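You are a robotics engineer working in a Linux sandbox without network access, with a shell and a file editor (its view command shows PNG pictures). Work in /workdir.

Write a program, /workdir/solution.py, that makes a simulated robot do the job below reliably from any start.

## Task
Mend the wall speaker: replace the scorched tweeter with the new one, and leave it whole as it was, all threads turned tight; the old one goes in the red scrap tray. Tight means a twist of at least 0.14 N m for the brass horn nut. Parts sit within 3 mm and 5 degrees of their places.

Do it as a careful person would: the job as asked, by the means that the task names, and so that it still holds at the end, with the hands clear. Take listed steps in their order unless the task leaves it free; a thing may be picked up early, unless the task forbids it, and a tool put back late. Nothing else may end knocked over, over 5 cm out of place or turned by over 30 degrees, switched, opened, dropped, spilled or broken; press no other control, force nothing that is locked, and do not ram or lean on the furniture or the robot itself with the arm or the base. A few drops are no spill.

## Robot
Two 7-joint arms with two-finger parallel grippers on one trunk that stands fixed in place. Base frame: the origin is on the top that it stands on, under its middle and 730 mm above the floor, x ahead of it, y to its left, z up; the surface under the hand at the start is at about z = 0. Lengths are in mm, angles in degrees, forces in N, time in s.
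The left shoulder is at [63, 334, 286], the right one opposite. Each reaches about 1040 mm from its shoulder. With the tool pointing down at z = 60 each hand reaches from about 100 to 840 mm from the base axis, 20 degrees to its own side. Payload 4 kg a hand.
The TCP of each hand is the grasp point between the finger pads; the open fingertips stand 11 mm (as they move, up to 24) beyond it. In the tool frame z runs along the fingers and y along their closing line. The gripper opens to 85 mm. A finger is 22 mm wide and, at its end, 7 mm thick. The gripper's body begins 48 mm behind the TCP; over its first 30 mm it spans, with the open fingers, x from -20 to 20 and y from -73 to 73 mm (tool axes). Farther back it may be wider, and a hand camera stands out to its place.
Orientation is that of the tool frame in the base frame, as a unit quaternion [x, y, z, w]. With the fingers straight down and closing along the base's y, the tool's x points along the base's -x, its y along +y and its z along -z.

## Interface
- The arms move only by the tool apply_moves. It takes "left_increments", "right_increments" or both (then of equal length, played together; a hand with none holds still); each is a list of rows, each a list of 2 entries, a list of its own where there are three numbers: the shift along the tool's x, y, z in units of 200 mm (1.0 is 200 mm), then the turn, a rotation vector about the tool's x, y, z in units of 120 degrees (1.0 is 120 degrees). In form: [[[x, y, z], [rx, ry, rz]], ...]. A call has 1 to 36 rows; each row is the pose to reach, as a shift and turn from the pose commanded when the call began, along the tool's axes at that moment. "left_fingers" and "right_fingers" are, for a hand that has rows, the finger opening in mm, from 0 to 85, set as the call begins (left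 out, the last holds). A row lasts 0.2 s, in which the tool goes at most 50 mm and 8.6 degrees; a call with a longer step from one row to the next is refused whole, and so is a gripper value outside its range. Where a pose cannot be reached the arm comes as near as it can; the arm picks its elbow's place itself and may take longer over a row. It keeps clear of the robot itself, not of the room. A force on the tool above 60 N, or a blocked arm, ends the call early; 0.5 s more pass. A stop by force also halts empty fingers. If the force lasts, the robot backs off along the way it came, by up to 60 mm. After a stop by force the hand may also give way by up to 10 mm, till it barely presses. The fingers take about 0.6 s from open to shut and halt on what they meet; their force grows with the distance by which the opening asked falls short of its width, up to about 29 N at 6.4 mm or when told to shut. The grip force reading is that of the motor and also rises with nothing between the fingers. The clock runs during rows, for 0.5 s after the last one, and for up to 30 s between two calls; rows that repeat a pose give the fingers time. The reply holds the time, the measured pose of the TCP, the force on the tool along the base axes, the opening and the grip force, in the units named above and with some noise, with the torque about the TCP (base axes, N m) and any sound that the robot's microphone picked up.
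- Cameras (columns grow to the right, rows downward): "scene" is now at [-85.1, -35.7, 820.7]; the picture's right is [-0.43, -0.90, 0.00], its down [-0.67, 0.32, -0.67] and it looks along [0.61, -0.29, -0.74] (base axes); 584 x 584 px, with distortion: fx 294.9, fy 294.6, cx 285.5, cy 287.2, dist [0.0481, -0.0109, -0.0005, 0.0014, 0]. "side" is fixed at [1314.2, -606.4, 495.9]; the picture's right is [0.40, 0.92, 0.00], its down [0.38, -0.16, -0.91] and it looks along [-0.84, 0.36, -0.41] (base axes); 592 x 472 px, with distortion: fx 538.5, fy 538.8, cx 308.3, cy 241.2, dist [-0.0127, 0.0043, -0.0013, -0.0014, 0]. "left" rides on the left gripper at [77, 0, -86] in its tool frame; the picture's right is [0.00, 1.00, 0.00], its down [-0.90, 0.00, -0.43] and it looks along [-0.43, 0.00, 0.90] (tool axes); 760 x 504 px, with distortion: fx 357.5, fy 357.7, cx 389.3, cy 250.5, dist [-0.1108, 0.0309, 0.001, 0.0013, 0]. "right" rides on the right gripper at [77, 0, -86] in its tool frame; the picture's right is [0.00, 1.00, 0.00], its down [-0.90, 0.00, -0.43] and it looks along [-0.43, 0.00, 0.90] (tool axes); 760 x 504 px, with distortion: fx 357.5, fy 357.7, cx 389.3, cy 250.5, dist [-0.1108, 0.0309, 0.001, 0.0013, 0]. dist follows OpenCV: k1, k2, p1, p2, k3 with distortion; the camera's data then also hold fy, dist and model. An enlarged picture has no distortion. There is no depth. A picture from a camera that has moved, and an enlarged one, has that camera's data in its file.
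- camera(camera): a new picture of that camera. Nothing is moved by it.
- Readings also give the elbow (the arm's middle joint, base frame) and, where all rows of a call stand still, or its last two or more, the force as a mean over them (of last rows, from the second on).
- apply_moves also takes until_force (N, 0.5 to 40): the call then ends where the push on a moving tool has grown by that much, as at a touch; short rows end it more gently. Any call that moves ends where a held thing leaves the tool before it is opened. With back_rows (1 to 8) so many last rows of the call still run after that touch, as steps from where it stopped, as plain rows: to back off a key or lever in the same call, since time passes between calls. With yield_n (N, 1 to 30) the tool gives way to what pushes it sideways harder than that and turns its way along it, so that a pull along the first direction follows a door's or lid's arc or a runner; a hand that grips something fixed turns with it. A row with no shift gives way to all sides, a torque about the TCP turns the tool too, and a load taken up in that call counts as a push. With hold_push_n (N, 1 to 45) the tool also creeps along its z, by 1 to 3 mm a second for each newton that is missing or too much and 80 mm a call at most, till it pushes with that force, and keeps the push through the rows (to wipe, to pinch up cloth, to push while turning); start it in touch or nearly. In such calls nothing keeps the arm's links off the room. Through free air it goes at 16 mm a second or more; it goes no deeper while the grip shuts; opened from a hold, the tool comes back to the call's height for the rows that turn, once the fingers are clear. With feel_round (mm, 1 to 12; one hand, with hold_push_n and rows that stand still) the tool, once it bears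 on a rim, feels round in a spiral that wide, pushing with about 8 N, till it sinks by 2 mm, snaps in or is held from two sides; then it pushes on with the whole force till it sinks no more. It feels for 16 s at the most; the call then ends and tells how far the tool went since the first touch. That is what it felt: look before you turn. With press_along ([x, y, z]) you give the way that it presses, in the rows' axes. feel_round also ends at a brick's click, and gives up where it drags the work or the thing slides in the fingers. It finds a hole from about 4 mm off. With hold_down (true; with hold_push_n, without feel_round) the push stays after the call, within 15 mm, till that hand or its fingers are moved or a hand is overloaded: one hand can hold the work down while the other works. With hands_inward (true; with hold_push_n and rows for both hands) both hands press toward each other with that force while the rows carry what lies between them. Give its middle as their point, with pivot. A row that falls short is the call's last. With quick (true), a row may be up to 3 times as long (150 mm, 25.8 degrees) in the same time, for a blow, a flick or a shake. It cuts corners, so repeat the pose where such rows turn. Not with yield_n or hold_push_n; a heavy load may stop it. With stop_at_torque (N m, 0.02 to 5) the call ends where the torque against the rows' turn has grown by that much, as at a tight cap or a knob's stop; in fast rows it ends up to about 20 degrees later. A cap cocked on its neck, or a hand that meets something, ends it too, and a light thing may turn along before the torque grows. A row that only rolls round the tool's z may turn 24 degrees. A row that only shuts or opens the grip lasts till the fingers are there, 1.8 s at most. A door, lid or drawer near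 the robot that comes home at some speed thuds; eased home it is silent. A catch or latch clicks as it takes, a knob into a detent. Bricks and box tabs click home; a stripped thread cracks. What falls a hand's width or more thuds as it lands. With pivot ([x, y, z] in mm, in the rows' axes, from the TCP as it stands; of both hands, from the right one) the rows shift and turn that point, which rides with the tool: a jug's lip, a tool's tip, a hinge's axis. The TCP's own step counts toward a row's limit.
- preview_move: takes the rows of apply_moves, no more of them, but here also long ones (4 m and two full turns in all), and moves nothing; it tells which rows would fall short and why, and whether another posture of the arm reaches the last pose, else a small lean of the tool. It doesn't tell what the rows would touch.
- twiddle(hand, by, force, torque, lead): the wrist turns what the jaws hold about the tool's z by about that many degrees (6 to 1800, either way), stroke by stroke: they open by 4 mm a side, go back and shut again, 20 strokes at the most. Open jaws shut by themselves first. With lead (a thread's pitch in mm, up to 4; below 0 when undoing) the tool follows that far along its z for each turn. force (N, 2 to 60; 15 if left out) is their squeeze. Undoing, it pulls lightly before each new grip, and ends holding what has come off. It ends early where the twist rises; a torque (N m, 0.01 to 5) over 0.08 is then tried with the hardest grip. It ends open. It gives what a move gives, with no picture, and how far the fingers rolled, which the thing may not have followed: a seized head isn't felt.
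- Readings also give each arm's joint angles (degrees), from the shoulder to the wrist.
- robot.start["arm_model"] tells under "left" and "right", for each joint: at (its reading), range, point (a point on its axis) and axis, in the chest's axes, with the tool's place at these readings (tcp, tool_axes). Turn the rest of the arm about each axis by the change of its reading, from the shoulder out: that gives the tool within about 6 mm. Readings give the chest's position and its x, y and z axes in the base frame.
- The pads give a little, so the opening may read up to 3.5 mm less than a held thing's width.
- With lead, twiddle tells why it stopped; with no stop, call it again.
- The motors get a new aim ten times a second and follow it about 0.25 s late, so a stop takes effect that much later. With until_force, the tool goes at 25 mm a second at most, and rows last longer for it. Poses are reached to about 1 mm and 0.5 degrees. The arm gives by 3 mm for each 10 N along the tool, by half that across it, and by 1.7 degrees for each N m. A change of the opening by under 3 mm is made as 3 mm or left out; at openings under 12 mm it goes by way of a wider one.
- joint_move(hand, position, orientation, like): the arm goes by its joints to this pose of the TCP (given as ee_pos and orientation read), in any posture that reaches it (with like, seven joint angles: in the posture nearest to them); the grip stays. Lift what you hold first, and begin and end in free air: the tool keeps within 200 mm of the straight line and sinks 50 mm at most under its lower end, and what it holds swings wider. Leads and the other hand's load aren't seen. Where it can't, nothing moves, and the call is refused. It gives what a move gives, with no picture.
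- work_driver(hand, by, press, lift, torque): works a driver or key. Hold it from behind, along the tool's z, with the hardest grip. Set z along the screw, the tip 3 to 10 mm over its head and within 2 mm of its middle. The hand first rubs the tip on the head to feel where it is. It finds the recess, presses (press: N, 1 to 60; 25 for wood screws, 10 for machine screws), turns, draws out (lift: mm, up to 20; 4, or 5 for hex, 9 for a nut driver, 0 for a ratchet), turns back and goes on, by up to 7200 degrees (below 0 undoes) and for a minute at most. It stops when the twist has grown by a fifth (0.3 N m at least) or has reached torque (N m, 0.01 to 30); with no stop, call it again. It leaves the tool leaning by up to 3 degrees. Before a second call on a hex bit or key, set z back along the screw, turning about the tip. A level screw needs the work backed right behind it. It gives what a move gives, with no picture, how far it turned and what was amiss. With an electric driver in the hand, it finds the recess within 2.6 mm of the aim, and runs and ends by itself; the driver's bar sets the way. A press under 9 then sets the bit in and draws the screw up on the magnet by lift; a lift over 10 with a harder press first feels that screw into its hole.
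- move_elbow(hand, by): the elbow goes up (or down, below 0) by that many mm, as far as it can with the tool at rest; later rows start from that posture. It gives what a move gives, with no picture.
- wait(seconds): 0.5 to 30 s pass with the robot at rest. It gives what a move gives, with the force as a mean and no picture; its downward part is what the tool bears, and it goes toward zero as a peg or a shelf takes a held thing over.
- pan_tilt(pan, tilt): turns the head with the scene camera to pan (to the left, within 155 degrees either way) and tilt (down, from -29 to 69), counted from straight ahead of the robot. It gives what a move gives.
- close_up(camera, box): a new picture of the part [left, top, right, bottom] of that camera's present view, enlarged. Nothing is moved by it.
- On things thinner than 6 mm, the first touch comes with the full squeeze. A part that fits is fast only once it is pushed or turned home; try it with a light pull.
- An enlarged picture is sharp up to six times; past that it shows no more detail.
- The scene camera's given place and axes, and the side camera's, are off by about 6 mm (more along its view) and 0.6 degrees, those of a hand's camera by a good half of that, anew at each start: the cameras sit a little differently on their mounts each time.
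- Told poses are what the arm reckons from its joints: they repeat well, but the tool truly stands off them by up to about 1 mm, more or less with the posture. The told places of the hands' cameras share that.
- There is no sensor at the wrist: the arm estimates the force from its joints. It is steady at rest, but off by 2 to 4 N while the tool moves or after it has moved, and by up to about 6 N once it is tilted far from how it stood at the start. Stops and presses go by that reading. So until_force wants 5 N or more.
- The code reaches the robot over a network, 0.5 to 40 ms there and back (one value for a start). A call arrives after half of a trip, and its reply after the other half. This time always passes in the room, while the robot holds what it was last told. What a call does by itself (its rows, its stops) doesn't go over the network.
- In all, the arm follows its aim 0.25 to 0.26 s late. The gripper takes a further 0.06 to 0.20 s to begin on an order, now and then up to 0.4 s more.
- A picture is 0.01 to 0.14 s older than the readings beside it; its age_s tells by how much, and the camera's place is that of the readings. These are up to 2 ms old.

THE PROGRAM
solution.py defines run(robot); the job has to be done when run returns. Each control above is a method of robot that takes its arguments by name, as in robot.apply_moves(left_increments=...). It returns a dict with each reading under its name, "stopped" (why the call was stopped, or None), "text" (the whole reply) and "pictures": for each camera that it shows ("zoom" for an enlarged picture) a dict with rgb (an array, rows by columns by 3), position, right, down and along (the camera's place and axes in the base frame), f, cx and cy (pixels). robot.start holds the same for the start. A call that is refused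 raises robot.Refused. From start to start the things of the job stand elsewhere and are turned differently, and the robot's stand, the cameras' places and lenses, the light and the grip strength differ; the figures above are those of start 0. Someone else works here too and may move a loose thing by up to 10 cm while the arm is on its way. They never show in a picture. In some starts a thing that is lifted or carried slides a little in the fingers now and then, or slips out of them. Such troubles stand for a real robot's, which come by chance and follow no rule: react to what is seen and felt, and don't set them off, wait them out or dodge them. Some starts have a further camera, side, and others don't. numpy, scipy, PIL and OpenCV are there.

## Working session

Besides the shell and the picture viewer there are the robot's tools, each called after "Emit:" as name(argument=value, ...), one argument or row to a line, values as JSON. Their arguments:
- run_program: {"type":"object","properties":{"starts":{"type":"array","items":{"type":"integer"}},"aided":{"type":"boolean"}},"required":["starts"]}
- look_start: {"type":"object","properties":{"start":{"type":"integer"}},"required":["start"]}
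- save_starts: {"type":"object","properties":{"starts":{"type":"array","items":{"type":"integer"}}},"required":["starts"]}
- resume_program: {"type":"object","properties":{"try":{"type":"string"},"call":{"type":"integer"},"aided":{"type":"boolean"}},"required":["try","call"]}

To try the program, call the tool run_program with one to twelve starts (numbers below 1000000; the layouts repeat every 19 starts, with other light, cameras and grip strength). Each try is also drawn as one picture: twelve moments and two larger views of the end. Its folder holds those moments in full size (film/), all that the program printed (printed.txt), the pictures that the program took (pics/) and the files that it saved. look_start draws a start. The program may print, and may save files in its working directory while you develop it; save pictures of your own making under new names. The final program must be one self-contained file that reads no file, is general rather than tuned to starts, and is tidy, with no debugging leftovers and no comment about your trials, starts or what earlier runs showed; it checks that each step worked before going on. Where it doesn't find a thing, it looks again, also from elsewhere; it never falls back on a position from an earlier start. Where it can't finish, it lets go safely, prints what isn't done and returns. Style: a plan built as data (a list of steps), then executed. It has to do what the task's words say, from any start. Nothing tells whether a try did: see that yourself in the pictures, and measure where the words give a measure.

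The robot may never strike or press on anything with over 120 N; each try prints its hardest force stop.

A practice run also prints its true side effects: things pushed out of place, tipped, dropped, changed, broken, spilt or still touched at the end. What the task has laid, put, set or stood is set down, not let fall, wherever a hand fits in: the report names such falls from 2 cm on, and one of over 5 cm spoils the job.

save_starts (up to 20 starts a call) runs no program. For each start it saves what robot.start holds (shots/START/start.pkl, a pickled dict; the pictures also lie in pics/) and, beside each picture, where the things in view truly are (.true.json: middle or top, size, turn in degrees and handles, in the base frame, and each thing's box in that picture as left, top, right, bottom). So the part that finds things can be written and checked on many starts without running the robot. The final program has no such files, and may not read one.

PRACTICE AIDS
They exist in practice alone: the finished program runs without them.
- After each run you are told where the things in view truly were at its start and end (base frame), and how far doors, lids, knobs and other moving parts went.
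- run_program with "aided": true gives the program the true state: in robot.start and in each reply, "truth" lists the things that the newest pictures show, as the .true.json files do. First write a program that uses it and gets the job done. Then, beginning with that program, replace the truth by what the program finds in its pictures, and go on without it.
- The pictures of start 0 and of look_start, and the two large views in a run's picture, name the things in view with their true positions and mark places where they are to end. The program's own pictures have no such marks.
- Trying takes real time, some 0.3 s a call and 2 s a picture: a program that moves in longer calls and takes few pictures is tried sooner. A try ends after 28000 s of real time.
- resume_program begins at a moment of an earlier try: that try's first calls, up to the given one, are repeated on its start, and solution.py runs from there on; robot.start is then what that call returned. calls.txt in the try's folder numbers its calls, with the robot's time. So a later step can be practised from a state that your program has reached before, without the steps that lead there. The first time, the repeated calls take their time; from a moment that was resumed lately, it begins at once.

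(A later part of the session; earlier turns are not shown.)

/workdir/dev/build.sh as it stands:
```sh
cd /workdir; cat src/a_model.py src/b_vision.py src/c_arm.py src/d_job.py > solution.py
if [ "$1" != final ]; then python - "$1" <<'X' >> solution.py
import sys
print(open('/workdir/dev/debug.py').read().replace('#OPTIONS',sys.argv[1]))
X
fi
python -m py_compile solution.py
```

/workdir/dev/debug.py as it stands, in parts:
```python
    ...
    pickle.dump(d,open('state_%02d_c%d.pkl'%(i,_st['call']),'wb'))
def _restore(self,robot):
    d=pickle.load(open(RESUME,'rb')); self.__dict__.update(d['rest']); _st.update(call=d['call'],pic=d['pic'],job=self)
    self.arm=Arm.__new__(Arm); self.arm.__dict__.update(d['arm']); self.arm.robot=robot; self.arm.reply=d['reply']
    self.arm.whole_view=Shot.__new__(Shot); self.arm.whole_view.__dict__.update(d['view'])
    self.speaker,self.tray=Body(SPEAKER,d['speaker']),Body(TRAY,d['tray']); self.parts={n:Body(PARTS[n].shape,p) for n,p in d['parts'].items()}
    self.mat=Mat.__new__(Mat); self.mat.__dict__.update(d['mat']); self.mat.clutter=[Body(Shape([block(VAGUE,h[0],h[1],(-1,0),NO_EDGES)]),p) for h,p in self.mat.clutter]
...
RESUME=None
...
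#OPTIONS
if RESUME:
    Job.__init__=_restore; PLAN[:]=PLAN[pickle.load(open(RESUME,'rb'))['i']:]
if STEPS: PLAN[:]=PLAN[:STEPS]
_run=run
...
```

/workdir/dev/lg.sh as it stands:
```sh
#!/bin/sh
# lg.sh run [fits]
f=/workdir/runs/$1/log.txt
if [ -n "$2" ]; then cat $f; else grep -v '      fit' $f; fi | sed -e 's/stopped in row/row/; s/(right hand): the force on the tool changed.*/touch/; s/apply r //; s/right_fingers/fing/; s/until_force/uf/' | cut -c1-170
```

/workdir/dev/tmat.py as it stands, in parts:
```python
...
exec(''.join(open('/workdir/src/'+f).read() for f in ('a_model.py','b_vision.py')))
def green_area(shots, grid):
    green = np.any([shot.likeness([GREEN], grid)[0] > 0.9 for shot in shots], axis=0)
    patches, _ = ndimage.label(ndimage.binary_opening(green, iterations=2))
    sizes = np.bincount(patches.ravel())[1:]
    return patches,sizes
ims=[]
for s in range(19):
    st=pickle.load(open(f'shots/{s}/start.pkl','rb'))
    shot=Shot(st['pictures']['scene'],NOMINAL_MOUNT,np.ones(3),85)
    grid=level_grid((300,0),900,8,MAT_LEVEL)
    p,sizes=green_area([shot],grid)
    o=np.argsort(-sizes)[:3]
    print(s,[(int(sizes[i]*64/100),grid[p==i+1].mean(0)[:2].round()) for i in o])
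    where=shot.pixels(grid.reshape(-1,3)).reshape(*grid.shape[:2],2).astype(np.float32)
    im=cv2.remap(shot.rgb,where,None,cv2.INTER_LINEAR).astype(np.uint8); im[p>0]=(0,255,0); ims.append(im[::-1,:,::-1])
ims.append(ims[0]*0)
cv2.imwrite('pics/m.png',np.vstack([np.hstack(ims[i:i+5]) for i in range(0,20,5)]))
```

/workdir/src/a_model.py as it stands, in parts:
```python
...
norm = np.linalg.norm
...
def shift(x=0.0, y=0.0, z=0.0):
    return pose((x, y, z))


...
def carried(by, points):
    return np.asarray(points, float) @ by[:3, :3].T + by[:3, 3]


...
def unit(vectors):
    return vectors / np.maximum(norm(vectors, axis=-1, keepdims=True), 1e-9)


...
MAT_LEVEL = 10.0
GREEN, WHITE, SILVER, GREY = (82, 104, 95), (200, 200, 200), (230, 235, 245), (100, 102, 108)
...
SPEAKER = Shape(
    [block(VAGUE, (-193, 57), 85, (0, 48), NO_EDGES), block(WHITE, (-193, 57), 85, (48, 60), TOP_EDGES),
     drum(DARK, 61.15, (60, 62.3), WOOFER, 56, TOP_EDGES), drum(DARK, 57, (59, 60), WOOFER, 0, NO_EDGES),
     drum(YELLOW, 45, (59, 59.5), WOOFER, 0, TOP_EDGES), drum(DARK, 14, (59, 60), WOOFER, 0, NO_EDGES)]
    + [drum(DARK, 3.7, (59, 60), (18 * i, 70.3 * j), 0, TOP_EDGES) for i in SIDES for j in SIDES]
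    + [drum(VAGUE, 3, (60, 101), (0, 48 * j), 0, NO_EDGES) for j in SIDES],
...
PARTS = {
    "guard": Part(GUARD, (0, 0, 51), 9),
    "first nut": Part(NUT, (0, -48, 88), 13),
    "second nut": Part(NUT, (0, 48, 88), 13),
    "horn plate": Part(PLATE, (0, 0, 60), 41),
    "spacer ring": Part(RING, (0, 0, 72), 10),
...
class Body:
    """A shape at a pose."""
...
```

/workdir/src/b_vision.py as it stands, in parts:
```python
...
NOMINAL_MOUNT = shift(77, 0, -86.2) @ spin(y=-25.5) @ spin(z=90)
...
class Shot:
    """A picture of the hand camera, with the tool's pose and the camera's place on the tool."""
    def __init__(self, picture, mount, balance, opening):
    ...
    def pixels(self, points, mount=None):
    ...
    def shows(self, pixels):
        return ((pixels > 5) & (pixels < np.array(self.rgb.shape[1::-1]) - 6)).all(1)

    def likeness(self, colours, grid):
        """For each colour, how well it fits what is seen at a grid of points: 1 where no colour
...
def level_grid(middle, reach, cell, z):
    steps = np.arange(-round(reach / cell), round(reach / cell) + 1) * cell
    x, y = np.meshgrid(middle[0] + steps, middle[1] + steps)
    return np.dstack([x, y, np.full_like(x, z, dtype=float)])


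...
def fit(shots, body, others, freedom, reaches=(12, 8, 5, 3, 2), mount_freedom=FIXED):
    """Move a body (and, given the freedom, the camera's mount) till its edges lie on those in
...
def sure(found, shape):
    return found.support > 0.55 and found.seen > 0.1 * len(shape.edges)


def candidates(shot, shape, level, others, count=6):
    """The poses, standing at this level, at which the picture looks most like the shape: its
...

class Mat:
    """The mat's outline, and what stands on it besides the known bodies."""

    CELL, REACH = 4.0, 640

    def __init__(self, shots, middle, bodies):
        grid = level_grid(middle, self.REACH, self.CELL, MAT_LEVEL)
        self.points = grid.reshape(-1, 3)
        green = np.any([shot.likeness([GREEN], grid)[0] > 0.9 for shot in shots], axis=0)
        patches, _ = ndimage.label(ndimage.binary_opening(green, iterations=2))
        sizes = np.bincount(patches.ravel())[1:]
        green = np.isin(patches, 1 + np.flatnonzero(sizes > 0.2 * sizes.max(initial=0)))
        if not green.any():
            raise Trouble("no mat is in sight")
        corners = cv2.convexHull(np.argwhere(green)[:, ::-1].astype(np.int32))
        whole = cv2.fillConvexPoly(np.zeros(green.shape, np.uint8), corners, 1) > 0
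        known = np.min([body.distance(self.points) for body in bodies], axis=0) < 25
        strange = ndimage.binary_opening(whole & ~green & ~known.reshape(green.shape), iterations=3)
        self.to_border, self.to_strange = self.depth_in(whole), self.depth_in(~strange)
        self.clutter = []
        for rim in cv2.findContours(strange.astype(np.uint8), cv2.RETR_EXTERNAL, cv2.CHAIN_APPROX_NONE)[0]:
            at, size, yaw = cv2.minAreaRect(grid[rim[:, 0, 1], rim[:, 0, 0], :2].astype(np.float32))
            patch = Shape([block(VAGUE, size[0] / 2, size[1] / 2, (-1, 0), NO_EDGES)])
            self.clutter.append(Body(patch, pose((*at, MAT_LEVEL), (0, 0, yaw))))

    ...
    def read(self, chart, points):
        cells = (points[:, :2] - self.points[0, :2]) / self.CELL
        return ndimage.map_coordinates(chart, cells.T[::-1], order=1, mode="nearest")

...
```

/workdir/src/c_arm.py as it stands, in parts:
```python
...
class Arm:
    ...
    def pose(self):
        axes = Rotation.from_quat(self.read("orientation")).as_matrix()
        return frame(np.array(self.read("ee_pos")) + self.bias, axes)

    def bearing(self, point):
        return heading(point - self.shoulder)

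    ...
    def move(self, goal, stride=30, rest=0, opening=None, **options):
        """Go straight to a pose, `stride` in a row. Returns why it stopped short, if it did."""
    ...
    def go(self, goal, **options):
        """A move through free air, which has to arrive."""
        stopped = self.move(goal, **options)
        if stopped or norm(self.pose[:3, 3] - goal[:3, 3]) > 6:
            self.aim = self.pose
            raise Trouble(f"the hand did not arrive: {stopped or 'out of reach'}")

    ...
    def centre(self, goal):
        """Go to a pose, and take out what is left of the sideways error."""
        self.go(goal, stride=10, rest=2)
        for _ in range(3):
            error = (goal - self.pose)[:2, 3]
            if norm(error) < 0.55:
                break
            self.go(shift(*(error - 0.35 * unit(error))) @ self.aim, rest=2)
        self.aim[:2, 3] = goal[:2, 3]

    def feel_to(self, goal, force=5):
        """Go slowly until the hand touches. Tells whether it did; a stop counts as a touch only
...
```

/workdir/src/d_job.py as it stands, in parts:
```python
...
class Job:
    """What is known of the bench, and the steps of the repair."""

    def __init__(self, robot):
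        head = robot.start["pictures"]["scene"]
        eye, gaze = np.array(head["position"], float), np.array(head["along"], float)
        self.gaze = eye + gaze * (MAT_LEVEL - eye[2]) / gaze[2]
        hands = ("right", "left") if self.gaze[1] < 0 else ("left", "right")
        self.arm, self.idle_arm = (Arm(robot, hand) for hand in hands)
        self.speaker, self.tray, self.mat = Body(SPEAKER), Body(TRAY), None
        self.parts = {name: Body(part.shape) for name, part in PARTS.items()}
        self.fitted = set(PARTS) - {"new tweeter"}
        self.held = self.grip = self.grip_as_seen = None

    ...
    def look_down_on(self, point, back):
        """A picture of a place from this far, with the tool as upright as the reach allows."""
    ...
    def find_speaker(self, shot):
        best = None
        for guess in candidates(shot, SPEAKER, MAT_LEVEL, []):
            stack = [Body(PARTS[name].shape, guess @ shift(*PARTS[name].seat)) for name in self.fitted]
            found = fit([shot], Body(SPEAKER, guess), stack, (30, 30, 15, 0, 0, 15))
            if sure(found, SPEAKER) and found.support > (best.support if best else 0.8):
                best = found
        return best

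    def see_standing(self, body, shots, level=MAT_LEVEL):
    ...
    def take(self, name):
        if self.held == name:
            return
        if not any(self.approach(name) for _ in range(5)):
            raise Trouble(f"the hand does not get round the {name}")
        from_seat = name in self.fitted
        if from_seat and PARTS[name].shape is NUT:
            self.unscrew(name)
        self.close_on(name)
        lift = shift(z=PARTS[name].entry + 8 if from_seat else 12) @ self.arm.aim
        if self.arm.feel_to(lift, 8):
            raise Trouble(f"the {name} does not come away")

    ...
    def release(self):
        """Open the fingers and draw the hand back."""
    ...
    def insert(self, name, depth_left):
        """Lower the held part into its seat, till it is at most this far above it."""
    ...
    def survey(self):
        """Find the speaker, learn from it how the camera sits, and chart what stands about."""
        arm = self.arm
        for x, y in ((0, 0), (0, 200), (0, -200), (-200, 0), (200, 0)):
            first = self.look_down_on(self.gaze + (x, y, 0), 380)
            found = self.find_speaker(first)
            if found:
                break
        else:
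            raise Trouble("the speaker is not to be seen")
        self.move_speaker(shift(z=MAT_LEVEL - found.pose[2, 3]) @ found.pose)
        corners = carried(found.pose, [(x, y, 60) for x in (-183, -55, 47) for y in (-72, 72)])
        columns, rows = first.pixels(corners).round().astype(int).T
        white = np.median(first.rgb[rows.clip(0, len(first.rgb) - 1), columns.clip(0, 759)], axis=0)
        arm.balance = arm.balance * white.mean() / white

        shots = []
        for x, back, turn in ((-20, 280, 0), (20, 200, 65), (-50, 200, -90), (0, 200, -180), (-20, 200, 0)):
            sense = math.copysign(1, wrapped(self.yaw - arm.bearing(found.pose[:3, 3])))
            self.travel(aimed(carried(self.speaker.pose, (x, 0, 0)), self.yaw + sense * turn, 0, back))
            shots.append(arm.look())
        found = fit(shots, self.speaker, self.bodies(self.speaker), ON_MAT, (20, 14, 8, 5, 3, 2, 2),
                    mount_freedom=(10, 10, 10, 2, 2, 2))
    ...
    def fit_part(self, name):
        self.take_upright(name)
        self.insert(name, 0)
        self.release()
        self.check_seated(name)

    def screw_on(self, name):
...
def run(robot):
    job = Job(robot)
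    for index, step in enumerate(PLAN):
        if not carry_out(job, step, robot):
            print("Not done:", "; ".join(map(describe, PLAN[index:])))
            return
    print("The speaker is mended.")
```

View /workdir/pics/m.png

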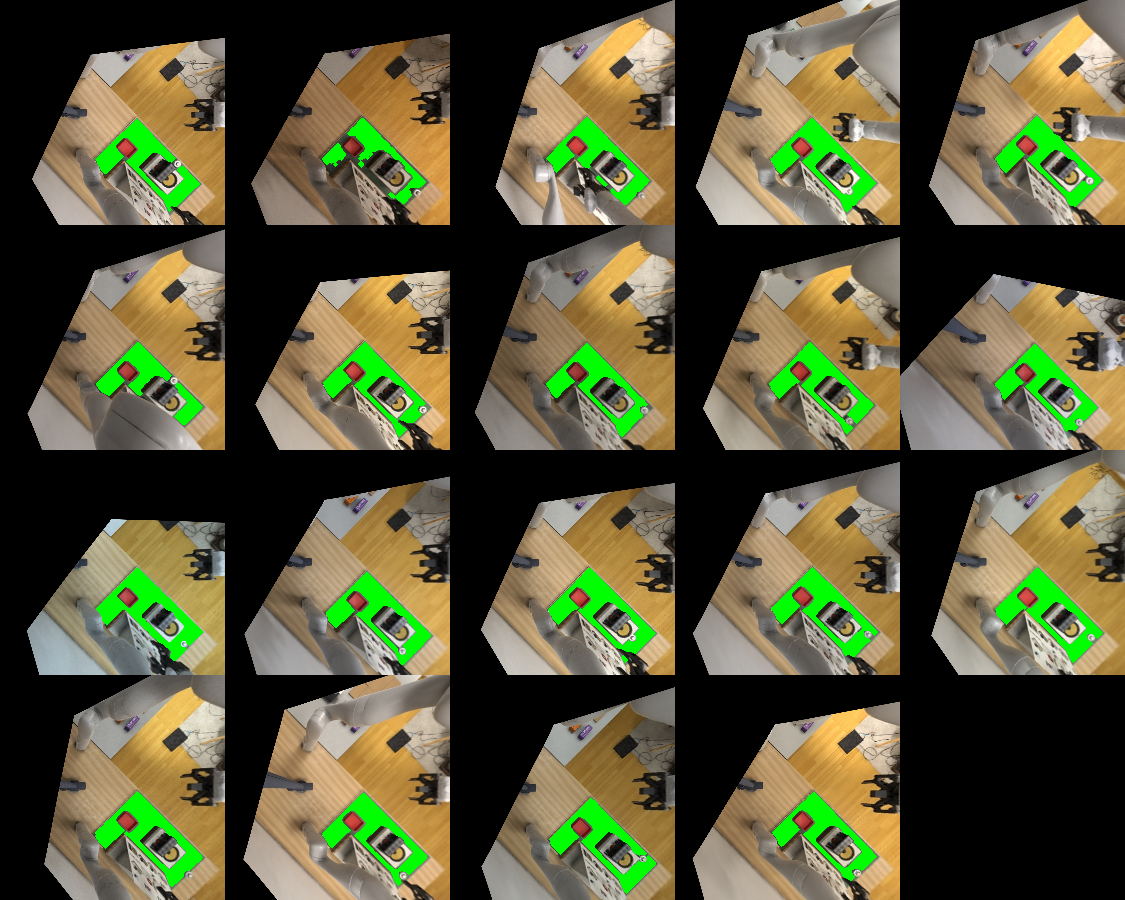

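```bash
cd /workdir && python - <<'X'
import re
def sub(f,a,b):
    s=open(f).read(); assert s.count(a)==1,(f,a,s.count(a)); open(f,'w').write(s.replace(a,b))
V,A,J='src/b_vision.py','src/c_arm.py','src/d_job.py'
sub(V,'''        green = np.any([shot.likeness([GREEN], grid)[0] > 0.9 for shot in shots], axis=0)
        patches, _ = ndimage.label(ndimage.binary_opening(green, iterations=2))
        sizes = np.bincount(patches.ravel())[1:]
        green = np.isin(patches, 1 + np.flatnonzero(sizes > 0.2 * sizes.max(initial=0)))
''','''        green = green_area(shots, grid)
''')
sub(V,'''class Mat:
''','''def green_area(shots, grid):
    """The points of a grid at which the pictures show large patches of the mat's colour."""
    green = np.any([shot.likeness([GREEN], grid)[0] > 0.9 for shot in shots], axis=0)
    patches, _ = ndimage.label(ndimage.binary_opening(green, iterations=2))
    sizes = np.bincount(patches.ravel())[1:]
    return np.isin(patches, 1 + np.flatnonzero(sizes > max(150, 0.15 * sizes.max(initial=0))))


def find_mat(robot):
    """The middle of the mat as the head sees it, turning if it has to; None if it sees none."""
    grid = level_grid((300, 0), 900, 8, MAT_LEVEL)
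    picture = robot.start["pictures"]["scene"]
    for pan in (None, -35, 35, 0):
        if pan is not None:
            robot.pan_tilt(pan=pan, tilt=45)
            picture = robot.camera(camera="scene")["pictures"]["scene"]
        green = green_area([Shot(picture, NOMINAL_MOUNT, np.ones(3), 85)], grid)
        if green.any():
            return grid[green].mean(0)
    return None


class Mat:
''')
sub(A,'''            if norm(error) < 0.55:
                break
            self.go(shift(*(error - 0.35 * unit(error))) @ self.aim, rest=2)''','''            if norm(error) < 0.7:
                break
            self.go(shift(*(error - 0.3 * unit(error))) @ self.aim, rest=2)''')
sub(J,'''        head = robot.start["pictures"]["scene"]
        eye, gaze = np.array(head["position"], float), np.array(head["along"], float)
        self.gaze = eye + gaze * (MAT_LEVEL - eye[2]) / gaze[2]
        hands = ("right", "left") if self.gaze[1] < 0 else ("left", "right")
''','''        self.middle = middle
        hands = ("right", "left") if middle[1] < 0 else ("left", "right")
''')
sub(J,'def __init__(self, robot):','def __init__(self, robot, middle):')
sub(J,'''        best = None
        for guess in candidates(shot, SPEAKER, MAT_LEVEL, []):
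            stack = [Body(PARTS[name].shape, guess @ shift(*PARTS[name].seat)) for name in self.fitted]
            found = fit([shot], Body(SPEAKER, guess), stack, (30, 30, 15, 0, 0, 15))
            if sure(found, SPEAKER) and found.support > (best.support if best else 0.8):
                best = found
        return best
''','''        fits = []
        for guess in candidates(shot, SPEAKER, MAT_LEVEL, []):
            stack = [Body(PARTS[name].shape, guess @ shift(*PARTS[name].seat)) for name in self.fitted]
            fits.append(fit([shot], Body(SPEAKER, guess), stack, (30, 30, 15, 0, 0, 15)))
        fits = [found for found in fits if sure(found, SPEAKER) and found.support > 0.8]
        return max(fits, key=lambda found: found.seen * found.support, default=None)
''')
sub(J,'''        for x, y in ((0, 0), (0, 200), (0, -200), (-200, 0), (200, 0)):
            first = self.look_down_on(self.gaze + (x, y, 0), 380)
''','''        self.speaker.pose = None
        outward = pose(self.middle, (0, 0, arm.bearing(self.middle)))
        for x, y in ((100, 0), (220, 0), (100, 170), (100, -170), (-80, 0)):
            first = self.look_down_on(carried(outward, (x, y, 0)), 380)
''')
sub(J,'''        columns, rows = first.pixels(corners).round().astype(int).T
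        white = np.median(first.rgb[rows.clip(0, len(first.rgb) - 1), columns.clip(0, 759)], axis=0)
''','''        pixels = first.pixels(corners)
        columns, rows = pixels[first.shows(pixels)].round().astype(int).T
        white = np.median(first.rgb[rows, columns], axis=0)
''')
sub(J,'if self.arm.feel_to(lift, 8):','if self.arm.feel_to(lift, 25):')
sub(J,'''        self.insert(name, 0)
        self.release()''','''        self.insert(name, 0)
        self.arm.move(shift(z=-12) @ self.arm.aim, stride=1.5, until_force=22)
        self.arm.move(self.arm.aim, rest=1)
        self.release()''')
sub(J,'''    job = Job(robot)
''','''    job = Job(robot, find_mat(robot))
''')
sub('dev/debug.py','def _restore(self,robot):','def _restore(self,robot,middle):')
sub('dev/debug.py',"if RESUME:\n","if RESUME:\n    find_mat=lambda robot:None\n")
X
sh dev/build.sh "ATTEMPTS=2"
```

```text
(no output)
```

Emit:
run_program(
  starts=[0,3,5,6,9,10],
)

```text
start 0: the program ran to its end; ended at 618 s after 112 calls; force stops 1, the hardest at 71 N; side effects: horn nut1 is still touched; picture: runs/020_start0/film.png
truly, at the start (base frame, mm): new tweeter middle [801.0, -387.0, 29.0], turned 81.0 degrees; tweeter spacer ring middle [615.0, -406.0, 88.0], turned 135.0 degrees; horn plate middle [615.0, -406.0, 90.0], turned 135.0 degrees; brass horn nut middle [649.0, -372.0, 110.0], turned 135.0 degrees; brass horn nut middle [581.0, -440.0, 110.0], turned 135.0 degrees; tweeter guard middle [615.0, -406.0, 98.0], turned 135.0 degrees; scorched tweeter middle [615.0, -406.0, 73.0], turned 135.0 degrees; horn scrap top [408.0, -271.0, 14.0], turned 135.0 degrees; speaker leaflet middle [466.0, -595.0, 173.0], turned 135.0 degrees; repair work board middle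 [581.0, -479.0, 20.0], turned 135.0 degrees; red scrap tray middle [408.0, -271.0, 25.0], turned 135.0 degrees; wall speaker middle [663.0, -454.0, 61.0], turned 135.0 degrees
truly, at the end (base frame, mm): new tweeter middle [657.0, -245.0, 29.0], turned 96.0 degrees; tweeter spacer ring middle [615.0, -406.0, 88.0], turned 135.0 degrees; horn plate middle [615.0, -406.0, 90.0], turned 135.0 degrees; brass horn nut middle [697.0, -323.0, 22.0], turned 134.0 degrees; brass horn nut middle [554.0, -412.0, 183.0], turned -47.0 degrees; tweeter guard middle [470.0, -119.0, 47.0], turned 135.0 degrees; scorched tweeter middle [615.0, -406.0, 73.0], turned 135.0 degrees; horn scrap top [408.0, -271.0, 14.0], turned 135.0 degrees; speaker leaflet middle [475.0, -577.0, 173.0], turned 130.0 degrees; wall speaker middle [663.0, -454.0, 61.0], turned 135.0 degrees; repair work board middle [581.0, -479.0, 20.0], turned 135.0 degrees; red scrap tray middle [408.0, -271.0, 25.0], turned 135.0 degrees; clip microphone box middle [444.0, 484.0, 16.0], turned 49.0 degrees
lay aside second nut: the hand did not arrive: stopped in row 6 (right hand): the force on the tool passed its limit at 71 N (the readings are from after the stop); the commanded pose is now the measured one
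lay aside second nut: the hand did not arrive: out of reach
Not done: lay aside second nut; lay aside horn plate; lay aside spacer ring; scrap old tweeter; fit part new tweeter; fit part spacer ring; fit part horn plate; screw on first nut; screw on second nut; fit part guard; withdraw
real s 494

start 3: the program ran to its end; ended at 731 s after 180 calls; force stops 0; side effects: horn burnt is still touched; picture: runs/020_start3/film.png
truly, at the start (base frame, mm): new tweeter middle [764.0, -603.0, 29.0], turned 23.0 degrees; tweeter spacer ring middle [614.0, -407.0, 88.0], turned 135.0 degrees; horn plate middle [614.0, -407.0, 90.0], turned 135.0 degrees; brass horn nut middle [648.0, -373.0, 110.0], turned 135.0 degrees; brass horn nut middle [581.0, -441.0, 110.0], turned 135.0 degrees; tweeter guard middle [614.0, -407.0, 98.0], turned 135.0 degrees; scorched tweeter middle [614.0, -407.0, 73.0], turned 135.0 degrees; horn scrap top [408.0, -271.0, 14.0], turned 135.0 degrees; speaker leaflet middle [465.0, -595.0, 173.0], turned 135.0 degrees; red scrap tray middle [408.0, -271.0, 25.0], turned 135.0 degrees; repair work board middle [581.0, -479.0, 20.0], turned 135.0 degrees; wall speaker middle [663.0, -455.0, 61.0], turned 135.0 degrees
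truly, at the end (base frame, mm): new tweeter middle [671.0, -253.0, 29.0], turned 98.0 degrees; tweeter spacer ring middle [531.0, -280.0, 16.0], turned 135.0 degrees; horn plate middle [551.0, -182.0, 30.0], turned 135.0 degrees; brass horn nut middle [700.0, -323.0, 22.0], turned 114.0 degrees; brass horn nut middle [517.0, -336.0, 22.0], turned 136.0 degrees; tweeter guard middle [466.0, -119.0, 47.0], turned 135.0 degrees; scorched tweeter middle [408.0, -270.0, 152.0], turned 135.0 degrees; horn scrap top [408.0, -271.0, 14.0], turned 135.0 degrees; red scrap tray middle [408.0, -271.0, 25.0], turned 135.0 degrees; repair work board middle [581.0, -479.0, 20.0], turned 135.0 degrees; speaker leaflet middle [465.0, -595.0, 173.0], turned 135.0 degrees; wall speaker middle [662.0, -455.0, 61.0], turned 135.0 degrees; clip microphone box middle [444.0, 484.0, 16.0], turned 49.0 degrees
scrap old tweeter: the scrap tray is not where it was
Traceback (most recent call last):
  File "solution.py", line 1262, in run
    try: _run(robot)
         ~~~~^^^^^^^
  File "solution.py", line 1186, in run
    if not carry_out(job, step, robot):
           ~~~~~~~~~^^^^^^^^^^^^^^^^^^
  File "solution.py", line 1175, in carry_out
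    step[0](job, *step[1:])
    ~~~~~~~^^^^^^^^^^^^^^^^
  File "solution.py", line 1249, in g
    _w('=== step',i,'call',_st['call']); return f(job,*a)
                                                ~^^^^^^^^
  File "solution.py", line 1226, in g
    try: r=f(self,*a,**k)
           ~^^^^^^^^^^^^^
  File "solution.py", line 1097, in scrap
    self.travel(shift(z=60) @ spot() @ inv(self.grip))
                              ~~~~^^
  File "solution.py", line 1094, in spot
    return pose(carried(self.tray.pose, (0, 0, TRAY_FLOOR)), (0, 0, self.yaw + 90))
                ~~~~~~~^^^^^^^^^^^^^^^^^^^^^^^^^^^^^^^^^^^^
  File "solution.py", line 52, in carried
    return np.asarray(points, float) @ by[:3, :3].T + by[:3, 3]
                                       ~~^^^^^^^^
TypeError: 'NoneType' object is not subscriptable

real s 610

start 5: the program ran to its end; ended at 1268 s after 193 calls; force stops 0; side effects: horn burnt is still touched; picture: runs/020_start5/film.png
truly, at the start (base frame, mm): new tweeter middle [754.0, -341.0, 29.0], turned -160.0 degrees; tweeter spacer ring middle [615.0, -406.0, 88.0], turned 135.0 degrees; horn plate middle [615.0, -406.0, 90.0], turned 135.0 degrees; brass horn nut middle [649.0, -372.0, 110.0], turned 135.0 degrees; brass horn nut middle [581.0, -440.0, 110.0], turned 135.0 degrees; tweeter guard middle [615.0, -406.0, 98.0], turned 135.0 degrees; scorched tweeter middle [615.0, -406.0, 73.0], turned 135.0 degrees; horn scrap top [408.0, -271.0, 14.0], turned 135.0 degrees; red scrap tray middle [408.0, -271.0, 25.0], turned 135.0 degrees; speaker leaflet middle [466.0, -595.0, 173.0], turned 135.0 degrees; repair work board middle [581.0, -479.0, 20.0], turned 135.0 degrees
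truly, at the end (base frame, mm): new tweeter middle [671.0, -259.0, 29.0], turned -175.0 degrees; tweeter spacer ring middle [530.0, -287.0, 16.0], turned 135.0 degrees; horn plate middle [552.0, -182.0, 30.0], turned 135.0 degrees; brass horn nut middle [707.0, -328.0, 22.0], turned 128.0 degrees; brass horn nut middle [496.0, -357.0, 22.0], turned 112.0 degrees; tweeter guard middle [466.0, -120.0, 47.0], turned 135.0 degrees; scorched tweeter middle [408.0, -271.0, 154.0], turned 135.0 degrees; horn scrap top [408.0, -271.0, 14.0], turned 135.0 degrees; red scrap tray middle [408.0, -271.0, 25.0], turned 135.0 degrees; repair work board middle [581.0, -479.0, 20.0], turned 135.0 degrees; speaker leaflet middle [466.0, -595.0, 173.0], turned 135.0 degrees; wall speaker middle [663.0, -454.0, 61.0], turned 135.0 degrees; clip microphone box middle [444.0, 484.0, 16.0], turned 49.0 degrees
lay aside first nut: the first nut does not come off
scrap old tweeter: the scrap tray is not where it was
Traceback (most recent call last):
  File "solution.py", line 1262, in run
    try: _run(robot)
         ~~~~^^^^^^^
  File "solution.py", line 1186, in run
    if not carry_out(job, step, robot):
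           ~~~~~~~~~^^^^^^^^^^^^^^^^^^
  File "solution.py", line 1175, in carry_out
    step[0](job, *step[1:])
    ~~~~~~~^^^^^^^^^^^^^^^^
  File "solution.py", line 1249, in g
    _w('=== step',i,'call',_st['call']); return f(job,*a)
                                                ~^^^^^^^^
  File "solution.py", line 1226, in g
    try: r=f(self,*a,**k)
           ~^^^^^^^^^^^^^
  File "solution.py", line 1097, in scrap
    self.travel(shift(z=60) @ spot() @ inv(self.grip))
                              ~~~~^^
  File "solution.py", line 1094, in spot
    return pose(carried(self.tray.pose, (0, 0, TRAY_FLOOR)), (0, 0, self.yaw + 90))
                ~~~~~~~^^^^^^^^^^^^^^^^^^^^^^^^^^^^^^^^^^^^
  File "solution.py", line 52, in carried
    return np.asarray(points, float) @ by[:3, :3].T + by[:3, 3]
                                       ~~^^^^^^^^
TypeError: 'NoneType' object is not subscriptable

real s 974

start 6: the program ran to its end; ended at 1221 s after 193 calls; force stops 0; side effects: horn burnt is still touched; picture: runs/020_start6/film.png
truly, at the start (base frame, mm): new tweeter middle [926.0, -560.0, 29.0], turned 151.0 degrees; tweeter spacer ring middle [615.0, -406.0, 88.0], turned 135.0 degrees; horn plate middle [615.0, -406.0, 90.0], turned 135.0 degrees; brass horn nut middle [649.0, -372.0, 110.0], turned 135.0 degrees; brass horn nut middle [581.0, -440.0, 110.0], turned 135.0 degrees; tweeter guard middle [615.0, -406.0, 98.0], turned 135.0 degrees; scorched tweeter middle [615.0, -406.0, 73.0], turned 135.0 degrees; horn scrap top [408.0, -271.0, 14.0], turned 135.0 degrees; speaker leaflet middle [466.0, -595.0, 173.0], turned 135.0 degrees; repair work board middle [581.0, -479.0, 20.0], turned 135.0 degrees; red scrap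 tray middle [408.0, -271.0, 25.0], turned 135.0 degrees; wall speaker middle [663.0, -454.0, 61.0], turned 135.0 degrees
truly, at the end (base frame, mm): new tweeter middle [665.0, -253.0, 29.0], turned 121.0 degrees; tweeter spacer ring middle [532.0, -287.0, 16.0], turned 135.0 degrees; horn plate middle [561.0, -182.0, 30.0], turned 135.0 degrees; brass horn nut middle [699.0, -322.0, 22.0], turned 23.0 degrees; brass horn nut middle [486.0, -358.0, 22.0], turned 125.0 degrees; tweeter guard middle [469.0, -119.0, 47.0], turned 135.0 degrees; scorched tweeter middle [409.0, -269.0, 153.0], turned 135.0 degrees; horn scrap top [408.0, -271.0, 14.0], turned 135.0 degrees; red scrap tray middle [408.0, -271.0, 25.0], turned 135.0 degrees; repair work board middle [581.0, -479.0, 20.0], turned 135.0 degrees; speaker leaflet middle [466.0, -595.0, 173.0], turned 135.0 degrees; wall speaker middle [663.0, -454.0, 61.0], turned 135.0 degrees; clip microphone box middle [444.0, 484.0, 16.0], turned 49.0 degrees
lay aside first nut: the first nut does not come off
scrap old tweeter: the scrap tray is not where it was
Traceback (most recent call last):
  File "solution.py", line 1262, in run
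    try: _run(robot)
         ~~~~^^^^^^^
  File "solution.py", line 1186, in run
    if not carry_out(job, step, robot):
           ~~~~~~~~~^^^^^^^^^^^^^^^^^^
  File "solution.py", line 1175, in carry_out
    step[0](job, *step[1:])
    ~~~~~~~^^^^^^^^^^^^^^^^
  File "solution.py", line 1249, in g
    _w('=== step',i,'call',_st['call']); return f(job,*a)
                                                ~^^^^^^^^
  File "solution.py", line 1226, in g
    try: r=f(self,*a,**k)
           ~^^^^^^^^^^^^^
  File "solution.py", line 1097, in scrap
    self.travel(shift(z=60) @ spot() @ inv(self.grip))
                              ~~~~^^
  File "solution.py", line 1094, in spot
    return pose(carried(self.tray.pose, (0, 0, TRAY_FLOOR)), (0, 0, self.yaw + 90))
                ~~~~~~~^^^^^^^^^^^^^^^^^^^^^^^^^^^^^^^^^^^^
  File "solution.py", line 52, in carried
    return np.asarray(points, float) @ by[:3, :3].T + by[:3, 3]
                                       ~~^^^^^^^^
TypeError: 'NoneType' object is not subscriptable

real s 966

start 9: the program ran to its end; ended at 409 s after 96 calls; force stops 0; side effects: none; picture: runs/020_start9/film.png
truly, at the start (base frame, mm): new tweeter middle [834.0, -658.0, 29.0], turned -59.0 degrees; tweeter spacer ring middle [615.0, -406.0, 88.0], turned 135.0 degrees; horn plate middle [615.0, -406.0, 90.0], turned 135.0 degrees; brass horn nut middle [649.0, -372.0, 110.0], turned 135.0 degrees; brass horn nut middle [581.0, -440.0, 110.0], turned 135.0 degrees; tweeter guard middle [615.0, -406.0, 98.0], turned 135.0 degrees; scorched tweeter middle [615.0, -406.0, 73.0], turned 135.0 degrees; horn scrap top [408.0, -271.0, 14.0], turned 135.0 degrees; speaker leaflet middle [466.0, -595.0, 173.0], turned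 135.0 degrees; repair work board middle [581.0, -479.0, 20.0], turned 135.0 degrees; red scrap tray middle [408.0, -271.0, 25.0], turned 135.0 degrees; wall speaker middle [663.0, -454.0, 61.0], turned 135.0 degrees
truly, at the end (base frame, mm): new tweeter middle [643.0, -260.0, 29.0], turned -108.0 degrees; tweeter spacer ring middle [615.0, -406.0, 88.0], turned 135.0 degrees; horn plate middle [615.0, -406.0, 90.0], turned 135.0 degrees; brass horn nut middle [697.0, -321.0, 22.0], turned 129.0 degrees; brass horn nut middle [581.0, -440.0, 110.0], turned 135.0 degrees; tweeter guard middle [468.0, -120.0, 47.0], turned 135.0 degrees; scorched tweeter middle [615.0, -406.0, 73.0], turned 135.0 degrees; horn scrap top [408.0, -271.0, 14.0], turned 135.0 degrees; wall speaker middle [663.0, -454.0, 61.0], turned 135.0 degrees; repair work board middle [581.0, -479.0, 20.0], turned 135.0 degrees; red scrap tray middle [408.0, -271.0, 25.0], turned 135.0 degrees; speaker leaflet middle [466.0, -595.0, 173.0], turned 135.0 degrees; clip microphone box middle [444.0, 484.0, 16.0], turned 49.0 degrees
lay aside first nut: the hand did not arrive: out of reach
lay aside first nut: the hand did not arrive: out of reach
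Not done: lay aside first nut; lay aside second nut; lay aside horn plate; lay aside spacer ring; scrap old tweeter; fit part new tweeter; fit part spacer ring; fit part horn plate; screw on first nut; screw on second nut; fit part guard; withdraw
real s 342

start 10: the program ran to its end; ended at 639 s after 118 calls; force stops 1, the hardest at 63 N; side effects: horn nut1 is still touched; picture: runs/020_start10/film.png
truly, at the start (base frame, mm): new tweeter middle [837.0, -633.0, 29.0], turned -57.0 degrees; tweeter spacer ring middle [615.0, -406.0, 88.0], turned 135.0 degrees; horn plate middle [615.0, -406.0, 90.0], turned 135.0 degrees; brass horn nut middle [649.0, -372.0, 110.0], turned 135.0 degrees; brass horn nut middle [581.0, -440.0, 110.0], turned 135.0 degrees; tweeter guard middle [615.0, -406.0, 98.0], turned 135.0 degrees; scorched tweeter middle [615.0, -406.0, 73.0], turned 135.0 degrees; horn scrap top [408.0, -271.0, 14.0], turned 135.0 degrees; speaker leaflet middle [466.0, -595.0, 173.0], turned 135.0 degrees; repair work board middle [581.0, -479.0, 20.0], turned 135.0 degrees; red scrap tray middle [408.0, -271.0, 25.0], turned 135.0 degrees; wall speaker middle [663.0, -454.0, 61.0], turned 135.0 degrees
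truly, at the end (base frame, mm): new tweeter middle [657.0, -252.0, 29.0], turned -77.0 degrees; tweeter spacer ring middle [615.0, -406.0, 88.0], turned 135.0 degrees; horn plate middle [615.0, -407.0, 90.0], turned 135.0 degrees; brass horn nut middle [695.0, -324.0, 22.0], turned 130.0 degrees; brass horn nut middle [551.0, -411.0, 180.0], turned -48.0 degrees; tweeter guard middle [468.0, -119.0, 47.0], turned 135.0 degrees; scorched tweeter middle [615.0, -406.0, 73.0], turned 135.0 degrees; horn scrap top [408.0, -271.0, 14.0], turned 135.0 degrees; speaker leaflet middle [475.0, -577.0, 173.0], turned 130.0 degrees; wall speaker middle [663.0, -454.0, 61.0], turned 135.0 degrees; repair work board middle [581.0, -479.0, 20.0], turned 135.0 degrees; red scrap tray middle [408.0, -271.0, 25.0], turned 135.0 degrees; clip microphone box middle [444.0, 484.0, 16.0], turned 49.0 degrees
lay aside second nut: the hand did not arrive: stopped in row 6 (right hand): the force on the tool passed its limit at 63 N (the readings are from after the stop); the commanded pose is now the measured one
lay aside second nut: the hand did not arrive: out of reach
Not done: lay aside second nut; lay aside horn plate; lay aside spacer ring; scrap old tweeter; fit part new tweeter; fit part spacer ring; fit part horn plate; screw on first nut; screw on second nut; fit part guard; withdraw
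real s 513
```

```bash
cd /workdir; sh dev/lg.sh 020_start0 | sed -n '/=== step 4/,$p' | cut -c1-210 | head -90
```

```text
=== step 4 call 64
> lay_aside first nut
> approach first nut
> best_grasp first nut
      (45.099743486795695, 0, 36.5)
  c65 t129 [0.4 -46.2 234.2 y-90.2 t-0.1 -0.0] o36.7 F [-0.4, 0.4, -0.2] q3 -3 q7 47 {'fing': 36.5}  
  c66 PIC 19 zoom 1.0
  c67 t131 [-0.0 -46.5 166.6 y-90.2 t0.0 0.0] o36.7 F [-0.5, 0.7, -1.2] q3 -3 q7 47   
  c68 PIC 20 zoom 1.0
  c69 t132 [0.2 -46.4 164.2 y-90.2 t0.0 0.0] o36.7 F [-0.1, 0.5, -1.0] q3 -3 q7 47   
  c70 t133 [0.6 -47.4 164.3 y-90.2 t0.0 0.0] o36.7 F [-0.3, 0.4, -0.8] q3 -3 q7 47   
  c71 t134 [-0.1 -48.7 164.0 y-90.2 t0.0 0.0] o36.7 F [-0.2, 0.0, -0.6] q3 -3 q7 47   
  c72 t137 [-0.1 -48.2 134.3 y-90.2 t-0.1 -0.0] o36.7 F [-0.8, 0.7, -0.1] q3 -3 q7 47 {'uf': 6}  
  c73 PIC 21 zoom 1.0
  c74 t208 twidd r [-0.0 -47.8 136.9 y-90.6 t0.1 0.1] o32.4 F [0.4, -0.1, -0.4] q3 -7 q7 44 {'by': -720, 'lead': -1.0, 'force': 20}  fingers rolled: -720.0
  c75 t279 twidd r [-0.1 -47.8 139.5 y-90.3 t0.1 0.6] o32.4 F [0.6, 0.6, -0.9] q3 -8 q7 44 {'by': -720, 'lead': -1.0, 'force': 20}  fingers rolled: -720.0
  c76 t349 twidd r [0.2 -48.2 142.0 y-90.3 t0.2 1.0] o32.4 F [-0.8, 0.7, -1.5] q3 -8 q7 44 {'by': -720, 'lead': -1.0, 'force': 20}  fingers rolled: -720.0
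  c77 t358 twidd r [0.2 -48.0 147.8 y39.8 t-0.5 -0.4] o21.6 F [0.1, 0.1, -2.1] q3 -39 q7 158 {'by': -720, 'lead': -1.0, 'force': 20} STOP it has come off its thread and i
> close_on first nut
  c78 t358 [0.3 -47.9 147.6 y39.8 t-0.5 -0.4] o21.6 F [0.1, 0.1, -2.1] q3 -39 q7 158 {'fing': 0.0}  
> note_grip
  c79 PIC 22 zoom 2.3
     grip [ 1.82 -0.01 35.72] lean 0.6 seen [-0.31  0.05 37.47]
  c80 t361 [0.3 -47.6 168.7 y39.8 t-0.5 -0.4] o21.6 F [0.5, -0.5, -0.9] q3 -39 q7 159 {'uf': 25}  
> free_spot first nut
      [-0.2 -118.8 10.0 y-0.0 t0.0 0.0]
> put
  c81 t366 [0.3 -116.7 159.6 y-89.5 t-0.5 -0.5] o21.6 F [0.3, -0.6, -1.0] q3 -10 q7 40   
  c82 t368 [0.8 -117.0 67.3 y-89.5 t-0.4 -0.5] o21.6 F [0.2, 1.6, -1.0] q3 -9 q7 40   
> check_grip
  c83 PIC 23 zoom 2.3
     grip [ 1.82 -0.01 35.72] lean 0.6 seen [-0.31  0.05 37.47]
  c84 t369 [0.3 -117.2 60.5 y-89.5 t-0.5 -0.6] o21.6 F [0.9, 1.0, -1.1] q3 -9 q7 40   
  c85 t371 [0.3 -117.2 48.2 y-89.5 t-0.4 -0.5] o21.6 F [0.0, 0.2, -0.1] q3 -9 q7 40 {'uf': 5} STOP row 8 touch
  c86 t372 [0.4 -117.0 48.2 y-89.5 t-0.5 -0.6] o21.6 F [-0.4, 0.0, -0.4] q3 -9 q7 40 {'uf': 5} STOP row 3 touch
> release
  c87 t373 [0.4 -117.0 48.2 y-89.5 t-0.5 -0.6] o35.5 F [0.0, -0.1, -0.8] q3 -9 q7 40 {'fing': 35.5}  
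  c88 t374 [0.0 -117.0 78.2 y-89.5 t-0.4 -0.5] o35.5 F [-0.2, 1.2, -1.2] q3 -9 q7 40   
  c89 t376 [-0.5 -117.1 123.1 y-89.5 t-0.4 -0.5] o35.5 F [0.6, -0.3, -1.3] q3 -9 q7 40   
  c90 PIC 24 zoom 1.0
=== step 5 call 90
> lay_aside second nut
> approach second nut
> best_grasp second nut
      (45.08522451712495, 0, 36.5)
  c91 t378 [1.1 48.3 233.6 y-89.9 t-0.1 0.2] o35.5 F [0.5, -0.2, -0.6] q3 -11 q7 51 {'fing': 36.5}  
  c92 PIC 25 zoom 1.0
  c93 t380 [0.7 48.1 165.4 y-89.9 t-0.1 0.2] o35.5 F [1.1, 0.9, -0.7] q3 -11 q7 51   
  c94 PIC 26 zoom 1.0
  c95 t381 [1.0 48.3 163.6 y-89.9 t-0.1 0.2] o35.5 F [0.8, 1.1, -0.5] q3 -10 q7 51   
  c96 t382 [0.1 48.4 163.4 y-89.9 t-0.1 0.2] o35.5 F [0.6, 0.9, -0.5] q3 -10 q7 51   
  c97 t385 [-0.2 47.7 133.3 y-89.9 t-0.1 0.2] o35.5 F [0.7, 0.4, -0.7] q3 -10 q7 50 {'uf': 6}  
  c98 PIC 27 zoom 1.0
  c99 t456 twidd r [-0.0 48.7 135.7 y-90.4 t0.2 0.4] o32.4 F [0.7, 0.7, -1.2] q3 -10 q7 50 {'by': -720, 'lead': -1.0, 'force': 20}  fingers rolled: -720.0
  c100 t526 twidd r [0.3 48.7 138.7 y-90.5 t-0.2 0.9] o32.4 F [-0.1, 0.4, -1.3] q3 -10 q7 49 {'by': -720, 'lead': -1.0, 'force': 20}  fingers rolled: -720.0
  c101 t596 twidd r [0.5 48.3 141.8 y-90.5 t-0.4 1.6] o32.4 F [0.3, -0.1, -0.2] q3 -10 q7 49 {'by': -720, 'lead': -1.0, 'force': 20}  fingers rolled: -720.0
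  c102 t605 twidd r [0.8 47.9 147.1 y49.6 t-0.9 -1.4] o21.6 F [0.4, 1.3, -0.9] q3 -45 q7 169 {'by': -720, 'lead': -1.0, 'force': 20} STOP it has come off its thread and i
> close_on second nut
  c103 t606 [0.8 47.8 146.9 y49.6 t-0.7 -1.4] o21.6 F [0.4, 1.3, -0.9] q3 -45 q7 169 {'fing': 0.0}  
> note_grip
  c104 PIC 28 zoom 2.3
     grip [ 1.77  0.49 35.9 ] lean 1.5 seen [ 0.83  0.49 36.48]
  c105 t609 [1.0 47.7 168.8 y49.6 t-0.9 -1.4] o21.6 F [0.3, -0.5, -0.6] q3 -46 q7 170 {'uf': 25}  
> free_spot second nut
      [118.9 49.3 10.0 y-90.0 t0.0 0.0]
> put
  c106 t612 [36.7 49.0 165.9 y88.0 t-0.9 -1.1] o21.6 F [0.8, -0.4, -0.7] q3 -118 q7 175   
  c107 t614 [35.9 47.4 121.1 y88.0 t-1.0 -3.8] o22.1 F [-0.5, 0.9, 4.2] q3 -104 q7 174  STOP row 6 (right hand): the force on the tool passed its limit at 71 N (the readi
!  put Trouble('the hand did not arrive: row 6 (right hand): the force on the tool passed its limit at 71 N (the readings are from after the stop); the commanded pose is 
!  lay_aside Trouble('the hand did not arrive: row 6 (right hand): the force on the tool passed its limit at 71 N (the readings are from after the stop); the commanded po
> recover
  c108 t616 [35.9 47.3 179.0 y88.0 t-1.0 -3.7] o22.1 F [-0.1, 1.0, -1.0] q3 -111 q7 175   
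  c109 PIC 29 zoom 1.0
=== step 5 call 109
> lay_aside second nut
> free_spot second nut
      [118.9 49.3 10.0 y-90.0 t0.0 0.0]
> put
  c110 t617 [37.8 47.3 178.0 y89.5 t-1.1 -3.8] o22.1 F [0.3, 0.8, -1.0] q3 -118 q7 175   
!  put Trouble('the hand did not arrive: out of reach')
!  lay_aside Trouble('the hand did not arrive: out of reach')
> recover
  c111 t618 [40.2 47.2 207.4 y89.0 t-1.0 -3.9] o22.1 F [-0.4, 0.5, -0.7] q3 -118 q7 175   
  c112 PIC 30 zoom 1.0
```

```bash
cd /workdir && sh dev/lg.sh 020_start9 | sed -n '/=== step 4/,$p' | tail -32; echo; grep -A14 -m1 twidd runs/020_start5/log.txt | cut -c1-250
```

```text
  c83 t386 [1.0 -48.5 169.5 y40.7 t-0.5 -1.6] o21.6 F [-0.1, -1.4, -0.5] q3 -38 q7 159 {'uf': 25}  
> free_spot first nut
      [0.7 -118.8 10.0 y0.0 t0.0 0.0]
> put
  c84 t391 [2.0 -118.9 149.7 y-89.6 t-0.2 -1.7] o21.6 F [-0.9, -1.1, -0.2] q3 -10 q7 40   
  c85 t393 [1.7 -118.7 67.8 y-89.6 t-0.2 -1.7] o21.6 F [-0.7, -0.9, 0.0] q3 -9 q7 40   
> check_grip
  c86 PIC 25 zoom 2.3
     grip [ 1.63  0.68 40.56] lean 18.9 seen [ 2.01  0.12 42.46]
  c87 t396 [1.1 -130.7 64.9 y-90.1 t-18.6 -1.6] o21.6 F [0.5, -1.0, -0.8] q3 -2 q7 39   
  c88 t398 [0.7 -130.6 48.4 y-90.0 t-18.6 -1.7] o21.6 F [-0.5, -1.0, 0.6] q3 -2 q7 38 {'uf': 5} STOP row 9 touch
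  c89 t399 [0.8 -130.6 48.4 y-90.0 t-18.6 -1.7] o21.6 F [-0.4, -0.2, 0.2] q3 -2 q7 38 {'uf': 5} STOP row 3 touch
> release
  c90 t400 [0.8 -130.6 48.4 y-90.0 t-18.6 -1.7] o35.6 F [-0.1, -0.6, -0.5] q3 -2 q7 38 {'fing': 35.5}  
  c91 t401 [1.8 -136.2 65.6 y-90.0 t-18.7 -1.5] o35.6 F [-0.7, -1.5, -1.0] q3 0 q7 40   
!  release Trouble('the hand did not arrive: out of reach')
!  put Trouble('the hand did not arrive: out of reach')
!  lay_aside Trouble('the hand did not arrive: out of reach')
> recover
  c92 t405 [2.8 -133.7 99.4 y-90.2 t-18.4 -1.1] o35.6 F [-0.1, 0.3, -2.1] q3 -7 q7 40   
  c93 PIC 26 zoom 1.0
=== step 4 call 93
> lay_aside first nut
> approach first nut
> best_grasp first nut
      (44.65454782805709, 0, 45.5)
  c94 t407 [2.4 -116.8 120.3 y-89.9 t0.2 0.6] o45.6 F [-0.8, 0.0, 0.3] q3 -15 q7 36 {'fing': 45.5}  
!  approach Trouble('the hand did not arrive: out of reach')
!  lay_aside Trouble('the hand did not arrive: out of reach')
> recover
  c95 t409 [2.5 -117.0 179.7 y-89.9 t0.2 0.6] o45.6 F [0.9, -0.3, -0.4] q3 -16 q7 37   
  c96 PIC 27 zoom 1.0

  c72 t203 twidd r [-0.2 -48.6 135.8 y-90.3 t-0.2 -0.2] o32.6 F [-0.2, 1.1, 0.5] q3 -7 q7 45 {'by': -720, 'lead': -1.0, 'force': 20}  fingers rolled: -720.0
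  c73 t274 twidd r [-0.3 -48.1 138.4 y-90.5 t-0.5 -0.8] o32.6 F [-0.8, 0.4, 0.8] q3 -8 q7 44 {'by': -720, 'lead': -1.0, 'force': 20}  fingers rolled: -720.0
  c74 t344 twidd r [-0.4 -47.8 140.3 y-90.7 t-0.7 -1.0] o32.6 F [-1.4, -1.0, 0.8] q3 -8 q7 44 {'by': -720, 'lead': -1.0, 'force': 20}  fingers rolled: -720.0
  c75 t410 twidd r [-0.7 -48.6 141.8 y39.6 t1.4 0.0] o32.6 F [-1.0, 0.2, 0.7] q3 -38 q7 159 {'by': -720, 'lead': -1.0, 'force': 20}  fingers rolled: -671.0
  c76 t483 twidd r [-0.5 -49.1 142.6 y-109.3 t-1.2 -0.5] o31.8 F [0.3, 0.9, 1.5] q3 -4 q7 27 {'by': -720, 'lead': -1.0, 'force': 20}  fingers rolled: -393.0
  c77 t562 twidd r [-0.1 -48.4 144.2 y165.7 t-0.7 1.7] o32.6 F [0.7, 0.4, 2.1] q3 15 q7 -47 {'by': -720, 'lead': -1.0, 'force': 20}  fingers rolled: -517.0
!  lay_aside Trouble('the first nut does not come off')
> recover
  c78 t563 apply r [0.3 -48.5 204.4 y165.5 t-0.7 1.6] o32.6 F [-0.7, 0.5, 1.3] q3 16 q7 -48   
  c79 PIC 22 zoom 1.0
=== step 4 call 79
> lay_aside first nut
> approach first nut
> best_grasp first nut
      (44.99063360161911, 0, 36.5)
```

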